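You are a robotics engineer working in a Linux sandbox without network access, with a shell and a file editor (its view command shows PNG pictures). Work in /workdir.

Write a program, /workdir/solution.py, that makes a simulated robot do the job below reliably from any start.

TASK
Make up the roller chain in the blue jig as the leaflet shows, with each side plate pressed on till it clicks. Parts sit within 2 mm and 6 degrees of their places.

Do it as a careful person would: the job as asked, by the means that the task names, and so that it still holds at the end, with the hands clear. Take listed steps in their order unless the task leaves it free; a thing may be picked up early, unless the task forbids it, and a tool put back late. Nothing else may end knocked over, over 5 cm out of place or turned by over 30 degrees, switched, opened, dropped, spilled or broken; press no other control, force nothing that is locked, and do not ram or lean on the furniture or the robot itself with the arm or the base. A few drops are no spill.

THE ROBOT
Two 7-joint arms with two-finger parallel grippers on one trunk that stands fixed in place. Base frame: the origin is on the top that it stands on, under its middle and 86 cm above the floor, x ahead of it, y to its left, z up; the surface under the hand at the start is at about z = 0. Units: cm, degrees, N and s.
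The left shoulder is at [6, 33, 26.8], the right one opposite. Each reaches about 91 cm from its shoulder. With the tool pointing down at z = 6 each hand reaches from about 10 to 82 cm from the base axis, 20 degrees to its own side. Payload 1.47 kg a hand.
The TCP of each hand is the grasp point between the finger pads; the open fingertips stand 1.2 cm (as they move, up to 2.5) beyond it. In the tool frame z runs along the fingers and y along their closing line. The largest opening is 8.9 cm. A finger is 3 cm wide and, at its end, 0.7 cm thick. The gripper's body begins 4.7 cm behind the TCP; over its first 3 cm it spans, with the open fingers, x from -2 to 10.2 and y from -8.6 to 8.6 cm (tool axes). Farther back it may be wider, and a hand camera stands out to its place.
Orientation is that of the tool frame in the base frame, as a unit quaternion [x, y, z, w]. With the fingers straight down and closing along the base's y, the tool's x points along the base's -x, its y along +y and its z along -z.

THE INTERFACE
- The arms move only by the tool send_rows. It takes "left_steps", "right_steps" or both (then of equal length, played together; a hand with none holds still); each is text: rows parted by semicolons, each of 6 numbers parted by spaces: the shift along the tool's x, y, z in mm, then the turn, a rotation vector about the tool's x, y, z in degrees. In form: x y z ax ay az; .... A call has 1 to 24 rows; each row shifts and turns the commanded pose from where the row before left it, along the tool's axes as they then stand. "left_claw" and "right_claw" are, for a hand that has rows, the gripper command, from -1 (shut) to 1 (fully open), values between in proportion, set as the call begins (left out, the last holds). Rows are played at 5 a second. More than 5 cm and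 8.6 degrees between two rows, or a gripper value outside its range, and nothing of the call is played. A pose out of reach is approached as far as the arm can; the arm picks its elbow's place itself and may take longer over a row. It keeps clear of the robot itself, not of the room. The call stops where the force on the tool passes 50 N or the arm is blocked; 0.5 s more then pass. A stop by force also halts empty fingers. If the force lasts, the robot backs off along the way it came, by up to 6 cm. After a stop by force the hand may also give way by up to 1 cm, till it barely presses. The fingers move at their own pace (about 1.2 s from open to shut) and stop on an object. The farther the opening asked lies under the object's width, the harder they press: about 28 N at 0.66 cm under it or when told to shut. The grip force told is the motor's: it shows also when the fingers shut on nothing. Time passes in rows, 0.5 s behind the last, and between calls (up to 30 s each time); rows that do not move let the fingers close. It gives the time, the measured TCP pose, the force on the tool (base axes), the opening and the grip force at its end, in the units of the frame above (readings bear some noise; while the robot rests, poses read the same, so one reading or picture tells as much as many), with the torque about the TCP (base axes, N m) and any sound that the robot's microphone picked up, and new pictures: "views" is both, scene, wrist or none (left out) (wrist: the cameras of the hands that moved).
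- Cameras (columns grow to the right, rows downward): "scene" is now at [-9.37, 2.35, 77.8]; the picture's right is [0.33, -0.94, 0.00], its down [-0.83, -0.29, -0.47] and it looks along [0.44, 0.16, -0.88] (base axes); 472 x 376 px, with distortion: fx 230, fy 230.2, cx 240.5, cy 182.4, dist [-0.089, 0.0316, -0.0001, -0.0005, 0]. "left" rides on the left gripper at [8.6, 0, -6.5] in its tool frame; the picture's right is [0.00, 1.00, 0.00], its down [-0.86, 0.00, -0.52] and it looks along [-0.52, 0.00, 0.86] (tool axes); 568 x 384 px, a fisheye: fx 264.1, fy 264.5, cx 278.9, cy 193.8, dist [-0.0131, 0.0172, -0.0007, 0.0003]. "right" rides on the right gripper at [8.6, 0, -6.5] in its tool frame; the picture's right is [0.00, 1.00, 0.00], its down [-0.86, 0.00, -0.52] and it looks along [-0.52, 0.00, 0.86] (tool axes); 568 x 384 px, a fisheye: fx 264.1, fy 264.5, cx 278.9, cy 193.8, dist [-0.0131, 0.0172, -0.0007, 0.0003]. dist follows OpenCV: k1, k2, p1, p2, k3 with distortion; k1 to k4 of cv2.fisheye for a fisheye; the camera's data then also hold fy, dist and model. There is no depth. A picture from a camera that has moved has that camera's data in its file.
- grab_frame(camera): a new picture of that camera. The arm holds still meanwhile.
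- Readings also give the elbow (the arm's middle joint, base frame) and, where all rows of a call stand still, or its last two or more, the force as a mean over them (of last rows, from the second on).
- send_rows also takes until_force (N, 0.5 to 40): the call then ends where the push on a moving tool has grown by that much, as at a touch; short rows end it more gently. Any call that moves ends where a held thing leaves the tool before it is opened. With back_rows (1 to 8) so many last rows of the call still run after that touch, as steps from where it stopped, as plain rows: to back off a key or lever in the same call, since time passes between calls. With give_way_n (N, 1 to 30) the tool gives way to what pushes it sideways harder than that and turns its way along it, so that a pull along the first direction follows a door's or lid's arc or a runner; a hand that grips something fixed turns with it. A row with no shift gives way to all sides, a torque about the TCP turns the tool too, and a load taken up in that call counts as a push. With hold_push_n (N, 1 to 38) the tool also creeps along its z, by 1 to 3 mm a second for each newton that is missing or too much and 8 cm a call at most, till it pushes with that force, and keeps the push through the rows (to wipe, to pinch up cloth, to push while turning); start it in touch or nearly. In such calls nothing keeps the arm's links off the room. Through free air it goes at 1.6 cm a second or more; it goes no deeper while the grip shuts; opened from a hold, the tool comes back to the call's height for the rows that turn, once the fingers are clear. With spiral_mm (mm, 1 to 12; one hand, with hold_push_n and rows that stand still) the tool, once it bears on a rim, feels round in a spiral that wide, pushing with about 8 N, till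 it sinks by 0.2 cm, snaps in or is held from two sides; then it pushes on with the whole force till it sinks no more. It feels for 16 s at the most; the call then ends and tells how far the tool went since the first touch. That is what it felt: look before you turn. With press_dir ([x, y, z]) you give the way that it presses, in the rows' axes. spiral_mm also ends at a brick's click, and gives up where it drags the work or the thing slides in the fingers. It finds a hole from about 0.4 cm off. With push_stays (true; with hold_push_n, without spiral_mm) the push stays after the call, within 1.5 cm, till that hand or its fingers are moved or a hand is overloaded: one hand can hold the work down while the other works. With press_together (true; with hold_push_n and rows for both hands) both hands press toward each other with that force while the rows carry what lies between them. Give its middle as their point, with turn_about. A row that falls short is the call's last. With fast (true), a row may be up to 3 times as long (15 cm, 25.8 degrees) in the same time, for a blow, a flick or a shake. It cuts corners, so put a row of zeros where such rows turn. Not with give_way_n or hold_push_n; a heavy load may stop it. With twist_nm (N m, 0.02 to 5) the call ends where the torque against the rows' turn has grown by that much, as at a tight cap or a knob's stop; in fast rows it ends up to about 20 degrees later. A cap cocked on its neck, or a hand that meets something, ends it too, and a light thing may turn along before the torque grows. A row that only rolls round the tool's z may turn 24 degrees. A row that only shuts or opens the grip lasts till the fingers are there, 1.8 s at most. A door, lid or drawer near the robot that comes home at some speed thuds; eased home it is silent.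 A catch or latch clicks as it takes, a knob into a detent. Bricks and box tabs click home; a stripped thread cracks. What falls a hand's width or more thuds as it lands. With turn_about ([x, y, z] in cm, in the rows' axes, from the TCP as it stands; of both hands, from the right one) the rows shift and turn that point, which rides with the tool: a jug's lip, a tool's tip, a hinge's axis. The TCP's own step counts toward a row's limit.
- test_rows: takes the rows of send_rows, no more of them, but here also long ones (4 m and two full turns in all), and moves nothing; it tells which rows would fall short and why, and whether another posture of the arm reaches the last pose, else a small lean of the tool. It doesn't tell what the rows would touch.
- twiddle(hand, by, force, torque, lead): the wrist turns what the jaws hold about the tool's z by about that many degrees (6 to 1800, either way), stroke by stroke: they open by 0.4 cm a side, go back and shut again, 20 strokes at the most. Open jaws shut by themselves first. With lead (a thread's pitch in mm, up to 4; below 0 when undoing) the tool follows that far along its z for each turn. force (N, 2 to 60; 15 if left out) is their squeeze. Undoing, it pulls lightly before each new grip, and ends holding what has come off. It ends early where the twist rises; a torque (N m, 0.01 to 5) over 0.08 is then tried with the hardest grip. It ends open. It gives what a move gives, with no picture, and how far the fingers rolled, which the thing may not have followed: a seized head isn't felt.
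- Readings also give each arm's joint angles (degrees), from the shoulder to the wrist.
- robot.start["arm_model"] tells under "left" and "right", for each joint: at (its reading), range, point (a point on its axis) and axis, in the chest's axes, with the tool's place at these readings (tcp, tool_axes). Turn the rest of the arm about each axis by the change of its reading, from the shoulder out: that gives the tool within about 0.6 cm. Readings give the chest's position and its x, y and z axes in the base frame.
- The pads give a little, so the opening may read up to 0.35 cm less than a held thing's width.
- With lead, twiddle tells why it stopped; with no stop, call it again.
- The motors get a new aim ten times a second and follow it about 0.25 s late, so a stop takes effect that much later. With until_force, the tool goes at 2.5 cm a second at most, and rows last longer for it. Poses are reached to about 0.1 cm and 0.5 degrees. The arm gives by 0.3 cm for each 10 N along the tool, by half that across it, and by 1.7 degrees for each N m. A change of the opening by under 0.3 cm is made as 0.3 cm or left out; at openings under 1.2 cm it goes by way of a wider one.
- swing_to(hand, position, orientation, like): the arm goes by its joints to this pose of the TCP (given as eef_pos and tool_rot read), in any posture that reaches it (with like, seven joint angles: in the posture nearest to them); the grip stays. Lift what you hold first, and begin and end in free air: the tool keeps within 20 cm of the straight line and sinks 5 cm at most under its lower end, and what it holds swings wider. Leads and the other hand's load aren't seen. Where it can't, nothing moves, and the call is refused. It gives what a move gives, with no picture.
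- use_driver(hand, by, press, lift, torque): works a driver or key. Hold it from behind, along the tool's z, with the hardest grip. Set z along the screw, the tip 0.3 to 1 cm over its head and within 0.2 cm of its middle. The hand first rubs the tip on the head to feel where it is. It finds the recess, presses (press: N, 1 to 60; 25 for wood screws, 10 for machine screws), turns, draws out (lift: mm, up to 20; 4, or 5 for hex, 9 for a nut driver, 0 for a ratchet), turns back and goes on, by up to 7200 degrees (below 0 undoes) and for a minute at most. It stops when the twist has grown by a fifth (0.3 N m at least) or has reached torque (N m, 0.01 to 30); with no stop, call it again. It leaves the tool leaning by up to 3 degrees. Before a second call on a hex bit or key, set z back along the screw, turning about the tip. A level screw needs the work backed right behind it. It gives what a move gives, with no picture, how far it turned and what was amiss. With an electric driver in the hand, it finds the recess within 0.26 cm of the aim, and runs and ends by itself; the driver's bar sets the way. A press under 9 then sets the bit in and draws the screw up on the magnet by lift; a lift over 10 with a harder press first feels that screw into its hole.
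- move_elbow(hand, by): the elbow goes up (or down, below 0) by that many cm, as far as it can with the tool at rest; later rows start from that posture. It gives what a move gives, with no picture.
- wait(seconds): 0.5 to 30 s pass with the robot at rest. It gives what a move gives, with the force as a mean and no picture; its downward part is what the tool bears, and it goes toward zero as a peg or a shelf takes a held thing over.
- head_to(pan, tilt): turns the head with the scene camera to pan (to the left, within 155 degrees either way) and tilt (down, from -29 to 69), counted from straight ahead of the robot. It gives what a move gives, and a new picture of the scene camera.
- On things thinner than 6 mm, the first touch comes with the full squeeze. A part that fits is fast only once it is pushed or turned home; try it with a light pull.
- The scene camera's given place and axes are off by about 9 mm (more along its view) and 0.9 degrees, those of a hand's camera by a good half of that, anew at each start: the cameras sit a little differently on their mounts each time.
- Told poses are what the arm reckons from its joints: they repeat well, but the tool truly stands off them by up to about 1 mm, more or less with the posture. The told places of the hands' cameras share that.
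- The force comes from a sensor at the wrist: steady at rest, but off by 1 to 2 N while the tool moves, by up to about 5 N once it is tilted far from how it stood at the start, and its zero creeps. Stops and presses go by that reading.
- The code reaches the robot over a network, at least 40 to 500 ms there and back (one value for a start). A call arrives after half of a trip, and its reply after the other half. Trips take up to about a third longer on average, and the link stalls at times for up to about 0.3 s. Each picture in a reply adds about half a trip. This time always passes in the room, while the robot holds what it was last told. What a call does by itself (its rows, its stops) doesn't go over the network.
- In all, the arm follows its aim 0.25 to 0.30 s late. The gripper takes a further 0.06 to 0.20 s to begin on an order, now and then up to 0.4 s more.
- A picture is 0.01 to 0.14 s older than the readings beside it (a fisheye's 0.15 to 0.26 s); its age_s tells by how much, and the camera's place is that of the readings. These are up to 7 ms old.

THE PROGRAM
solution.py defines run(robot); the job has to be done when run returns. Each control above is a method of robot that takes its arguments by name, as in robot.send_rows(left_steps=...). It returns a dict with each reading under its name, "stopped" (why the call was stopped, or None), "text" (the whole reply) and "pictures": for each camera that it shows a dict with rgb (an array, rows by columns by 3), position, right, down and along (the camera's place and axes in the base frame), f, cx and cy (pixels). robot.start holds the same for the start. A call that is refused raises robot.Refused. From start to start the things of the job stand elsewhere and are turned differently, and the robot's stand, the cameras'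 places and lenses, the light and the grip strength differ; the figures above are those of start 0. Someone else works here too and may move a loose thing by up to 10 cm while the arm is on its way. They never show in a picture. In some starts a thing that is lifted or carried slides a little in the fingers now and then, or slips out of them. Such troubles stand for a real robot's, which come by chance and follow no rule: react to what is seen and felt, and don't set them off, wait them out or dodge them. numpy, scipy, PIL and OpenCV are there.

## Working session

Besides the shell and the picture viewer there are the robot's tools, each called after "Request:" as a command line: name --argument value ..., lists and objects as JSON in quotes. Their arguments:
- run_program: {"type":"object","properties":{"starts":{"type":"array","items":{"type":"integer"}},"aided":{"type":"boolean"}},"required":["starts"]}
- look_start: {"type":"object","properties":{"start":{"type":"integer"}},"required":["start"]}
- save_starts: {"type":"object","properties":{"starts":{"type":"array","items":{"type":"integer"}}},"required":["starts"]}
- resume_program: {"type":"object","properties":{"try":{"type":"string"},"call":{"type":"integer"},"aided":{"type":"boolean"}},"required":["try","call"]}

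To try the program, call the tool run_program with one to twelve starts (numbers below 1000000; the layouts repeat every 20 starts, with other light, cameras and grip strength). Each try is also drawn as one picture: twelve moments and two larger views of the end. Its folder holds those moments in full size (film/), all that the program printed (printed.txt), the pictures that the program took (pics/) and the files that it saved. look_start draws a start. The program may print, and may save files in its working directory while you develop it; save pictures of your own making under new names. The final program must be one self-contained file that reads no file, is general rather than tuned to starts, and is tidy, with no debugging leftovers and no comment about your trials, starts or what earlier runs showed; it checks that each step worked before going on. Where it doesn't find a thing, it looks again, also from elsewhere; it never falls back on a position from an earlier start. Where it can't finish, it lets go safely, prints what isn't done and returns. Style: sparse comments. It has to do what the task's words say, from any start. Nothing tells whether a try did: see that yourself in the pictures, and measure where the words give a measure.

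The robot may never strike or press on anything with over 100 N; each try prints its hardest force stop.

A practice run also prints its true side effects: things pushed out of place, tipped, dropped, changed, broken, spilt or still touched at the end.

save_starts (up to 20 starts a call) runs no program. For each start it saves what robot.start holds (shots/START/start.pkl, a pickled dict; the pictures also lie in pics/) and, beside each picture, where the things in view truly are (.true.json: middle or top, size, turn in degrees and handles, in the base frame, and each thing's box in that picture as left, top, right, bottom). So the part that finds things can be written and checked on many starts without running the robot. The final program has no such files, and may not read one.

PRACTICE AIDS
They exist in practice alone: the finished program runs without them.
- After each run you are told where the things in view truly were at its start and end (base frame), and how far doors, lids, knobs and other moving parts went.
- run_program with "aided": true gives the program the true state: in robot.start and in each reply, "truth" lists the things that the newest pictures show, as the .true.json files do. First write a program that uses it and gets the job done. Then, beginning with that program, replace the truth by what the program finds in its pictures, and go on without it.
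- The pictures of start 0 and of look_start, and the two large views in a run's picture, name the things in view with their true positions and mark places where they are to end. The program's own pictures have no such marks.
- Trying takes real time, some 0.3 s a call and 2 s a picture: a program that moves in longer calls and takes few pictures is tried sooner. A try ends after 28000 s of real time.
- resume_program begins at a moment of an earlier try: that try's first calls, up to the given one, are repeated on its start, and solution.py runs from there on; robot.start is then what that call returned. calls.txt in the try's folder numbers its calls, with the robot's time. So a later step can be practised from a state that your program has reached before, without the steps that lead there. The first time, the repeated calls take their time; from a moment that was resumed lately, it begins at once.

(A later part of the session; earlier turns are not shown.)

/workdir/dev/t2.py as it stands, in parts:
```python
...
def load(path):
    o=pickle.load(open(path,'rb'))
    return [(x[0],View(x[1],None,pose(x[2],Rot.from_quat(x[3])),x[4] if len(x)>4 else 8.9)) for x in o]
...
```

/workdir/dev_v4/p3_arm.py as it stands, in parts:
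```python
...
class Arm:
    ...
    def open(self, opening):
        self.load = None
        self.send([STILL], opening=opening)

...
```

View /workdir/runs/031_start119/film.png

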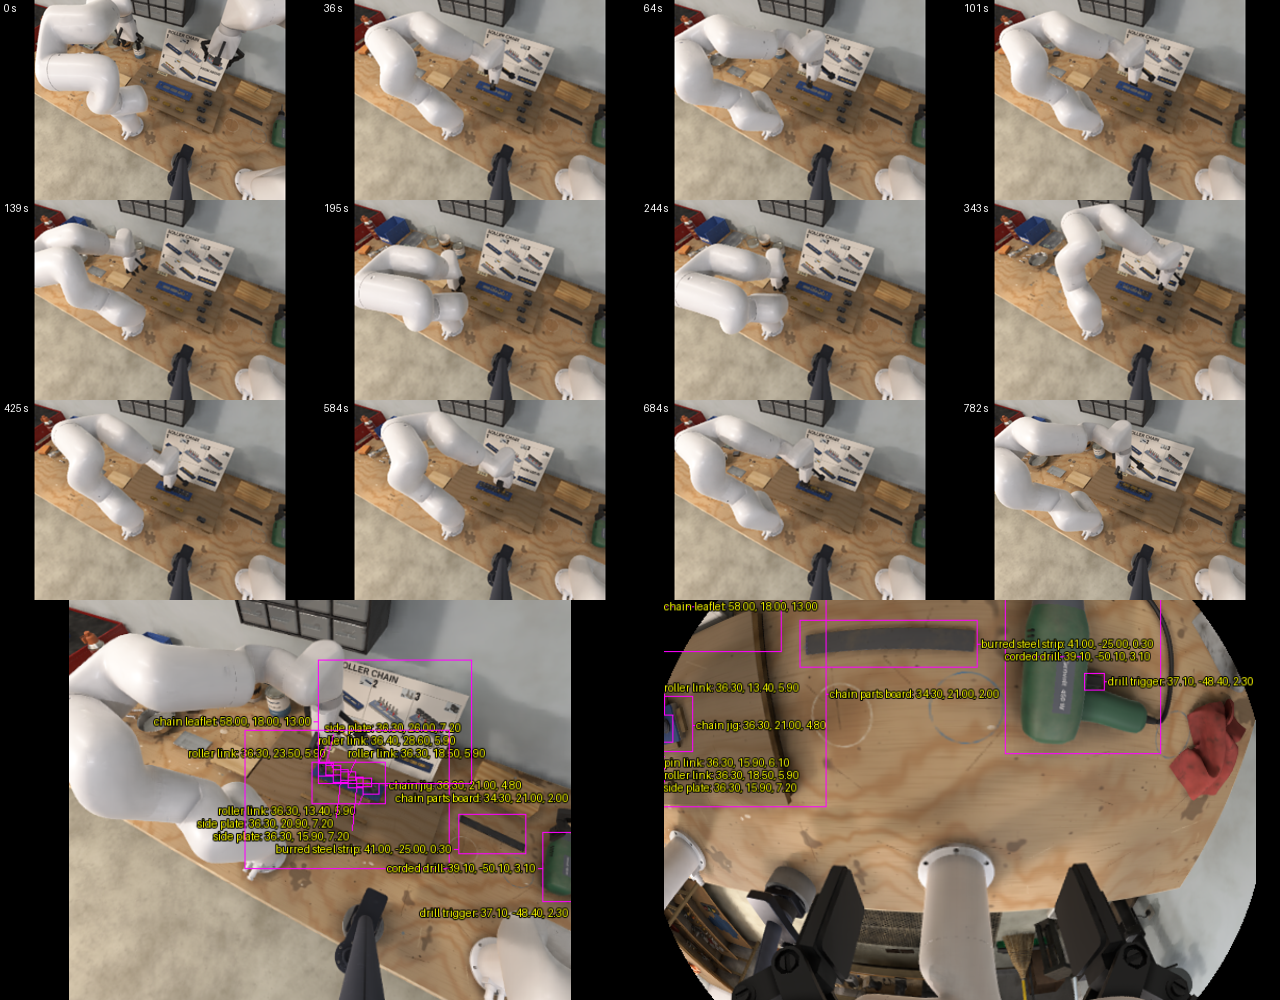

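```bash
cd /workdir && cat > dev/seq.py <<'EOF'
import sys, json, glob, numpy as np
for run in sys.argv[1:]:
    out=[]
    files=sorted(glob.glob(f'/workdir/runs/{run}/pics/*.json'), key=lambda f:int(f.split('/')[-1].split('_')[0]))
    for f in files[3:]:
        d=json.load(open(f))
        if 'position' not in d: d=d.get('camera',d)
        p,r,dn,al=(np.array(d[k]) for k in ('position','right','down','along'))
        tx=-0.86*dn-0.52*al; tz=-0.52*dn+0.86*al
        t=p-8.6*tx+6.5*tz
        n=f.split('/')[-1]
        out.append('%s%s(%d,%d,%d)'%(n.split('_')[0],n.split('_')[1][0],*np.round(t)))
    print(run,' '.join(out[9:])); print()
EOF
python3 dev/seq.py 031_start118 031_start112 031_start113 031_start114 031_start115 031_start117 031_start119 031_start121
```

```text
031_start118 040l(34,0,18) 043l(34,21,18) 047l(34,42,18) 051l(41,46,11) 054l(41,41,10) 060l(41,41,6) 065l(36,21,13) 069l(36,16,12) 082l(36,18,12) 086l(34,47,11) 089l(34,42,10) 095l(34,42,6) 100l(36,26,13) 103l(36,21,12) 116l(36,23,12) 120l(27,36,11) 123l(27,41,10) 129l(27,41,6) 133l(36,21,13) 137l(36,26,12) 149l(36,25,12) 154l(31,6,11) 157l(31,1,9) 162l(31,1,6) 167l(36,18,12) 170l(36,13,11) 181l(36,15,13) 184l(44,6,11) 187l(43,1,9) 193l(43,1,6) 197l(36,24,12) 200l(36,19,11) 212l(36,20,13) 215l(37,4,11) 218l(37,-1,9) 223l(37,-1,6) 228l(36,29,12) 231l(36,24,11) 242l(36,25,12) 245l(26,4,11) 248l(25,-1,9) 254l(25,-1,6) 258l(36,34,12) 261l(36,29,11) 272l(36,30,13) 275l(25,18,11) 278l(26,13,10) 283l(26,13,6) 288l(36,21,12) 291l(36,16,11) 301l(36,18,13) 324l(25,26,11) 327l(26,21,10) 332l(26,21,6) 336l(36,26,12) 339l(36,21,11) 350l(36,23,13) 370l(25,34,11) 373l(26,30,10) 378l(26,30,6) 382l(36,31,12) 386l(36,26,11) 396l(36,28,13) 418l(36,14,13) 421l(36,19,13) 424l(36,24,13)

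031_start112 041l(34,0,18) 045l(34,21,18) 048l(34,42,18) 052l(41,46,11) 055l(41,41,10) 061l(41,41,6) 067l(36,21,13) 070l(36,16,12) 082l(36,18,13) 086l(34,47,12) 089l(34,42,10) 095l(34,42,6) 101l(34,42,18) 105l(34,21,18) 108l(34,0,18) 112l(36,17,13) 116l(27,36,11) 119l(27,41,10) 125l(27,41,6) 130l(36,16,13) 133l(36,21,12) 144l(36,19,13) 149l(33,40,11) 152l(35,45,10) 158l(35,45,6) 162l(36,21,13) 165l(36,26,12) 178l(36,25,13) 182l(31,6,11) 185l(31,1,9) 190l(31,1,6) 195l(36,18,12) 198l(36,13,11) 209l(36,15,13) 212l(44,6,11) 215l(43,1,9) 221l(43,1,6) 225l(36,23,13) 228l(36,18,11) 239l(36,20,13) 243l(37,4,11) 246l(37,-1,9) 251l(37,-1,6) 255l(36,28,13) 259l(36,23,11) 270l(36,25,12) 273l(26,4,11) 276l(25,-1,9) 281l(25,-1,6) 286l(36,34,12) 289l(36,29,11) 300l(36,30,13) 303l(26,18,11) 306l(26,13,10) 311l(26,13,6) 315l(36,21,12) 319l(36,16,11) 329l(36,18,13) 349l(25,26,11) 352l(26,21,10) 358l(26,21,6) 362l(36,26,12) 365l(36,21,11) 376l(36,23,13) 396l(25,34,11) 400l(26,30,10) 405l(26,30,6) 409l(36,31,12) 412l(36,26,11) 423l(36,28,13) 441l(36,14,13) 444l(37,19,13) 448l(37,24,13)

031_start113 042l(29,42,18) 046l(29,21,18) 050l(29,0,18) 054l(35,46,11) 058l(36,41,10) 064l(36,41,6) 069l(31,21,13) 072l(31,16,12) 084l(31,17,12) 088l(29,47,11) 092l(29,42,10) 098l(29,42,6) 103l(31,26,13) 106l(31,21,12) 118l(31,23,12) 122l(22,36,11) 125l(22,41,10) 131l(22,41,6) 136l(31,21,13) 139l(31,26,12) 152l(31,24,12) 157l(26,6,11) 160l(26,1,9) 166l(26,1,6) 170l(31,18,12) 173l(31,13,11) 185l(31,15,12) 189l(39,6,11) 192l(38,1,9) 198l(38,1,6) 202l(31,24,12) 205l(31,19,11) 217l(31,20,12) 220l(32,4,11) 223l(32,-1,9) 228l(32,-1,6) 234l(29,0,18) 237l(29,21,18) 240l(29,42,18) 245l(31,28,13) 248l(31,15,13) 251l(31,20,12) 254l(32,4,11) 257l(32,-1,9) 263l(32,-1,6) 267l(31,29,12) 270l(31,24,11) 281l(31,25,12) 284l(21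,4,11) 288l(20,-1,9) 293l(20,-1,6) 297l(31,34,12) 301l(31,29,11) 311l(31,30,12) 314l(20,18,11) 318l(21,13,10) 323l(21,13,6) 327l(31,21,12) 330l(31,16,11) 341l(31,17,12) 361r(31,19,22) 365r(31,17,11) 368r(31,25,11) 372r(31,21,13) 375r(31,21,13) 379r(31,21,13) 382r(31,21,13) 385r(31,21,13) 388r(31,21,13) 393r(20,16,11) 396r(21,21,10) 401r(21,21,6) 405r(31,16,12) 408r(31,21,11) 419r(31,19,13) 446r(20,24,11) 449r(21,29,10) 454r(21,29,6) 458r(31,21,12) 462r(31,26,11) 472r(31,24,13) 505r(31,14,13) 508r(31,19,13) 511r(31,24,13)

031_start114 041l(34,0,18) 044l(34,21,18) 048l(34,42,18) 052l(40,46,11) 055l(41,41,10) 061l(41,41,6) 066l(36,21,13) 077l(30,12,11) 080l(30,7,10) 086l(30,7,6) 091l(36,21,13) 101l(30,12,11) 104l(30,7,10) 110l(30,7,6) 115l(36,21,13) 118l(36,16,12) 130l(36,18,12) 133l(34,47,11) 137l(34,42,10) 142l(34,42,6) 147l(36,26,13) 150l(36,21,12) 161l(36,23,13) 165l(27,36,11) 168l(27,41,10) 174l(27,41,6) 178l(37,21,13) 189l(30,40,11) 193l(30,35,10) 198l(30,35,6) 203l(36,31,13) 206l(36,26,12) 217l(36,28,13) 220l(31,6,11) 223l(31,1,9) 229l(31,1,6) 233l(36,18,12) 236l(36,13,11) 247l(36,15,13) 250l(44,6,11) 253l(43,1,9) 259l(43,1,6) 263l(36,23,12) 266l(36,18,11) 277l(36,20,12) 280l(37,4,11) 283l(37,-1,9) 289l(37,-1,6) 293l(36,29,12) 296l(36,24,11) 307l(36,25,13) 310l(26,4,11) 313l(25,-1,9) 318l(25,-1,6) 323l(36,34,12) 326l(36,29,11) 337l(36,30,13) 340l(25,18,11) 343l(26,13,10) 348l(26,13,6) 354l(34,0,18) 357l(34,21,18) 360l(34,42,18) 363l(36,15,12) 366l(36,20,13) 369l(36,25,12) 372l(36,30,13) 376l(27,17,11) 379l(29,12,9) 386l(29,12,6) 390l(36,21,12) 393l(36,16,11) 404l(36,18,13) 425l(25,26,11) 428l(26,21,10) 433l(26,21,6) 437l(36,26,12) 440l(36,21,11) 451l(36,23,13) 476l(25,35,11) 479l(26,30,10) 484l(26,30,6) 488l(36,31,12) 491l(36,26,11) 502l(36,28,13) 526l(36,17,12) 529l(36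,23,13) 532l(36,28,13)

031_start115 041l(29,5,18) 045l(29,26,18) 048l(29,47,18) 053l(36,51,11) 057l(36,46,10) 063l(36,46,6) 068l(31,26,13) 071l(31,21,12) 085l(31,23,13) 089l(28,42,11) 092l(29,47,10) 098l(29,47,6) 103l(31,21,13) 106l(31,26,12) 118l(31,24,13) 122l(22,41,11) 126l(22,46,10) 131l(22,46,6) 136l(31,26,13) 139l(31,31,12) 151l(31,29,13) 154l(26,11,11) 158l(26,6,9) 163l(26,6,6) 168l(31,23,13) 171l(31,18,11) 189l(31,20,13) 192l(39,11,11) 195l(38,6,9) 201l(38,6,6) 205l(31,28,12) 217l(27,37,11) 220l(27,42,9) 225l(27,42,6) 230l(31,18,13) 233l(31,23,11) 244l(31,22,12) 248l(32,9,11) 251l(32,4,9) 257l(32,4,6) 261l(31,34,12) 264l(31,29,11) 275l(31,30,13) 278l(21,9,11) 282l(20,4,9) 287l(20,4,6) 291l(31,39,12) 294l(31,34,11) 305l(31,35,13) 308l(20,23,11) 311l(21,18,10) 317l(21,18,6) 321l(31,26,12) 324l(31,21,11) 335l(31,22,13) 360r(31,24,21) 364r(31,21,11) 368r(31,29,11) 371r(31,25,12) 374r(31,25,12) 377r(31,25,12) 380r(31,25,12) 383r(31,25,12) 387r(31,25,12) 391r(20,21,11) 394r(21,26,10) 399r(21,26,6) 403r(31,21,12) 406r(31,26,11) 417r(31,24,13) 440r(20,29,11) 443r(21,34,10) 448r(21,34,6) 452r(31,26,12) 455r(31,31,11) 466r(31,29,13) 500r(31,19,13) 503r(31,24,13) 506r(31,29,13)

031_start117 043l(34,42,18) 048l(34,21,18) 051l(34,0,18) 055l(41,46,12) 058l(34,42,18) 062l(34,21,18) 066l(34,0,18) 070l(34,47,11) 074l(34,42,10) 080l(34,42,6) 085l(36,21,13) 088l(36,16,12) 100l(36,17,13) 104l(26,46,11) 107l(27,41,10) 113l(27,41,6) 118l(36,26,13) 121l(36,21,12) 133l(36,22,13) 136l(46,42,11) 140l(46,47,10) 145l(46,47,6) 150l(36,21,13) 153l(36,26,12) 166l(36,25,13) 170l(31,6,11) 173l(31,1,9) 178l(31,1,6) 183l(36,18,12) 186l(36,13,11) 197l(36,15,13) 200l(44,6,11) 203l(43,1,9) 209l(43,1,6) 213l(36,24,12) 216l(36,19,11) 227l(36,20,13) 231l(37,4,11) 234l(37,-1,9) 239l(37,-1,6) 244l(36,28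,13) 247l(36,24,11) 258l(36,25,12) 261l(26,4,11) 264l(25,-1,9) 269l(25,-1,6) 274l(36,34,12) 277l(36,29,11) 288l(36,30,12) 291l(26,18,11) 294l(26,12,10) 299l(26,13,6) 304l(36,21,12) 307l(36,16,11) 318l(36,17,13) 341l(25,26,11) 344l(26,21,10) 349l(26,21,6) 353l(36,26,12) 356l(36,21,11) 367l(36,23,13) 386l(25,34,11) 389l(26,30,10) 394l(26,30,6) 399l(36,31,12) 402l(36,26,11) 412l(36,28,13) 433l(36,14,13) 436l(36,19,13) 439l(36,24,13)

031_start119 043l(34,42,18) 047l(34,21,18) 051l(34,0,18) 055l(40,46,11) 059l(41,41,10) 065l(41,41,6) 070l(36,21,13) 074l(36,16,12) 088l(36,18,13) 092l(34,47,11) 095l(34,42,10) 101l(34,42,6) 106l(36,26,13) 109l(36,21,12) 121l(36,23,13) 124l(27,36,11) 128l(27,41,10) 134l(27,41,6) 141l(34,42,18) 144l(34,21,18) 148l(34,0,18) 151l(36,18,13) 155l(36,23,13) 158l(27,34,11) 161l(28,39,10) 167l(28,39,6) 171l(36,21,13) 175l(36,26,12) 194l(36,25,13) 198l(31,6,11) 201l(31,1,9) 207l(31,1,6) 211l(36,18,12) 214l(36,14,11) 225l(36,15,13) 229l(44,6,11) 232l(43,1,9) 237l(43,1,6) 242l(36,24,13) 245l(36,19,11) 256l(36,20,13) 259l(37,4,11) 262l(37,-1,9) 267l(37,-1,6) 272l(36,29,13) 275l(36,24,11) 286l(36,25,13) 289l(26,4,11) 292l(25,-1,9) 297l(25,-1,6) 302l(36,34,13) 305l(36,29,11) 316l(36,30,13) 319l(26,18,11) 322l(26,13,10) 327l(26,13,6) 333l(34,0,18) 336l(34,21,18) 339l(34,42,18) 342l(36,15,13) 345l(36,20,13) 348l(36,25,13) 352l(36,30,13) 355l(26,18,11) 358l(26,13,10) 363l(26,13,6) 367l(36,21,12) 370l(36,16,11) 381l(36,18,13) 399l(25,27,11) 402l(26,21,10) 407l(26,21,6) 411l(36,26,12) 414l(36,21,11) 425l(36,23,13) 449l(25,35,11) 452l(26,30,10) 457l(26,30,6) 461l(36,31,12) 465l(36,26,11) 473l(30,40,11) 476l(30,35,9) 482l(30,35,6) 486l(36,31,12) 490l(36,26,11) 500l(36,28,13) 525l(36,18,13) 528l(36,23,13) 531l(36,28,13)

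031_start121 042l(34,0,18) 046l(34,21,18) 050l(34,42,18) 054l(40,46,11) 057l(34,42,18) 061l(34,21,18) 065l(34,0,18) 069l(38,42,11) 073l(38,37,10) 079l(38,37,6) 084l(36,21,13) 087l(36,16,12) 099l(36,18,13) 103l(34,47,11) 106l(34,42,10) 112l(34,42,6) 117l(36,26,13) 120l(36,21,12) 133l(36,22,12) 137l(27,36,11) 140l(27,41,10) 146l(27,41,6) 150l(36,21,13) 154l(36,26,12) 166l(36,25,13) 171l(31,6,11) 174l(31,1,9) 179l(31,1,6) 184l(36,19,12) 187l(36,13,11) 198l(36,15,13) 202l(44,6,11) 205l(43,1,9) 210l(43,1,6) 215l(36,23,13) 218l(36,19,11) 229l(36,20,13) 232l(37,4,11) 235l(37,-1,9) 241l(37,-1,6) 245l(36,29,12) 248l(36,24,11) 259l(36,25,12) 262l(26,4,11) 266l(25,-1,9) 271l(25,-1,6) 275l(36,34,13) 279l(36,29,11) 289l(36,30,13) 293l(25,19,11) 296l(26,13,10) 301l(26,13,6) 305l(36,21,12) 308l(36,16,11) 319l(36,17,12) 341l(25,26,11) 344l(26,21,10) 350l(26,21,6) 354l(36,26,12) 357l(36,21,11) 368l(36,22,12) 387l(25,34,11) 390l(26,30,10) 395l(26,30,6) 399l(36,31,12) 402l(36,26,11) 413l(36,28,13) 435l(36,14,12) 438l(36,19,13) 441l(36,24,13)
```

```bash
cd /workdir && cat > dev/mp.py <<'EOF'
import sys, cv2, glob, numpy as np
cols=int(sys.argv[1]); s=float(sys.argv[2]); ims=[]
for a in sys.argv[3:]:
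    r,idx=a.split(':')
    for i in idx.split(','):
        f=glob.glob(f'/workdir/runs/{r}/pics/{int(i):03d}_*.png')[0]
        im=cv2.resize(cv2.imread(f),None,fx=s,fy=s,interpolation=cv2.INTER_AREA); cv2.putText(im,f'{r[4:]} {i}',(3,14),0,.5,(0,255,255)); ims.append(im)
while len(ims)%cols: ims.append(ims[0]*0)
cv2.imwrite('/workdir/pics/m.png',np.vstack([np.hstack(ims[i:i+cols]) for i in range(0,len(ims),cols)]))
EOF
python3 dev/mp.py 4 0.7 031_start112:95,101 031_start113:228,234 031_start114:348,354 031_start119:134,141,327,333,465,528 031_start117:43,55 031_start121:50,54
```

```text
(no output)
```

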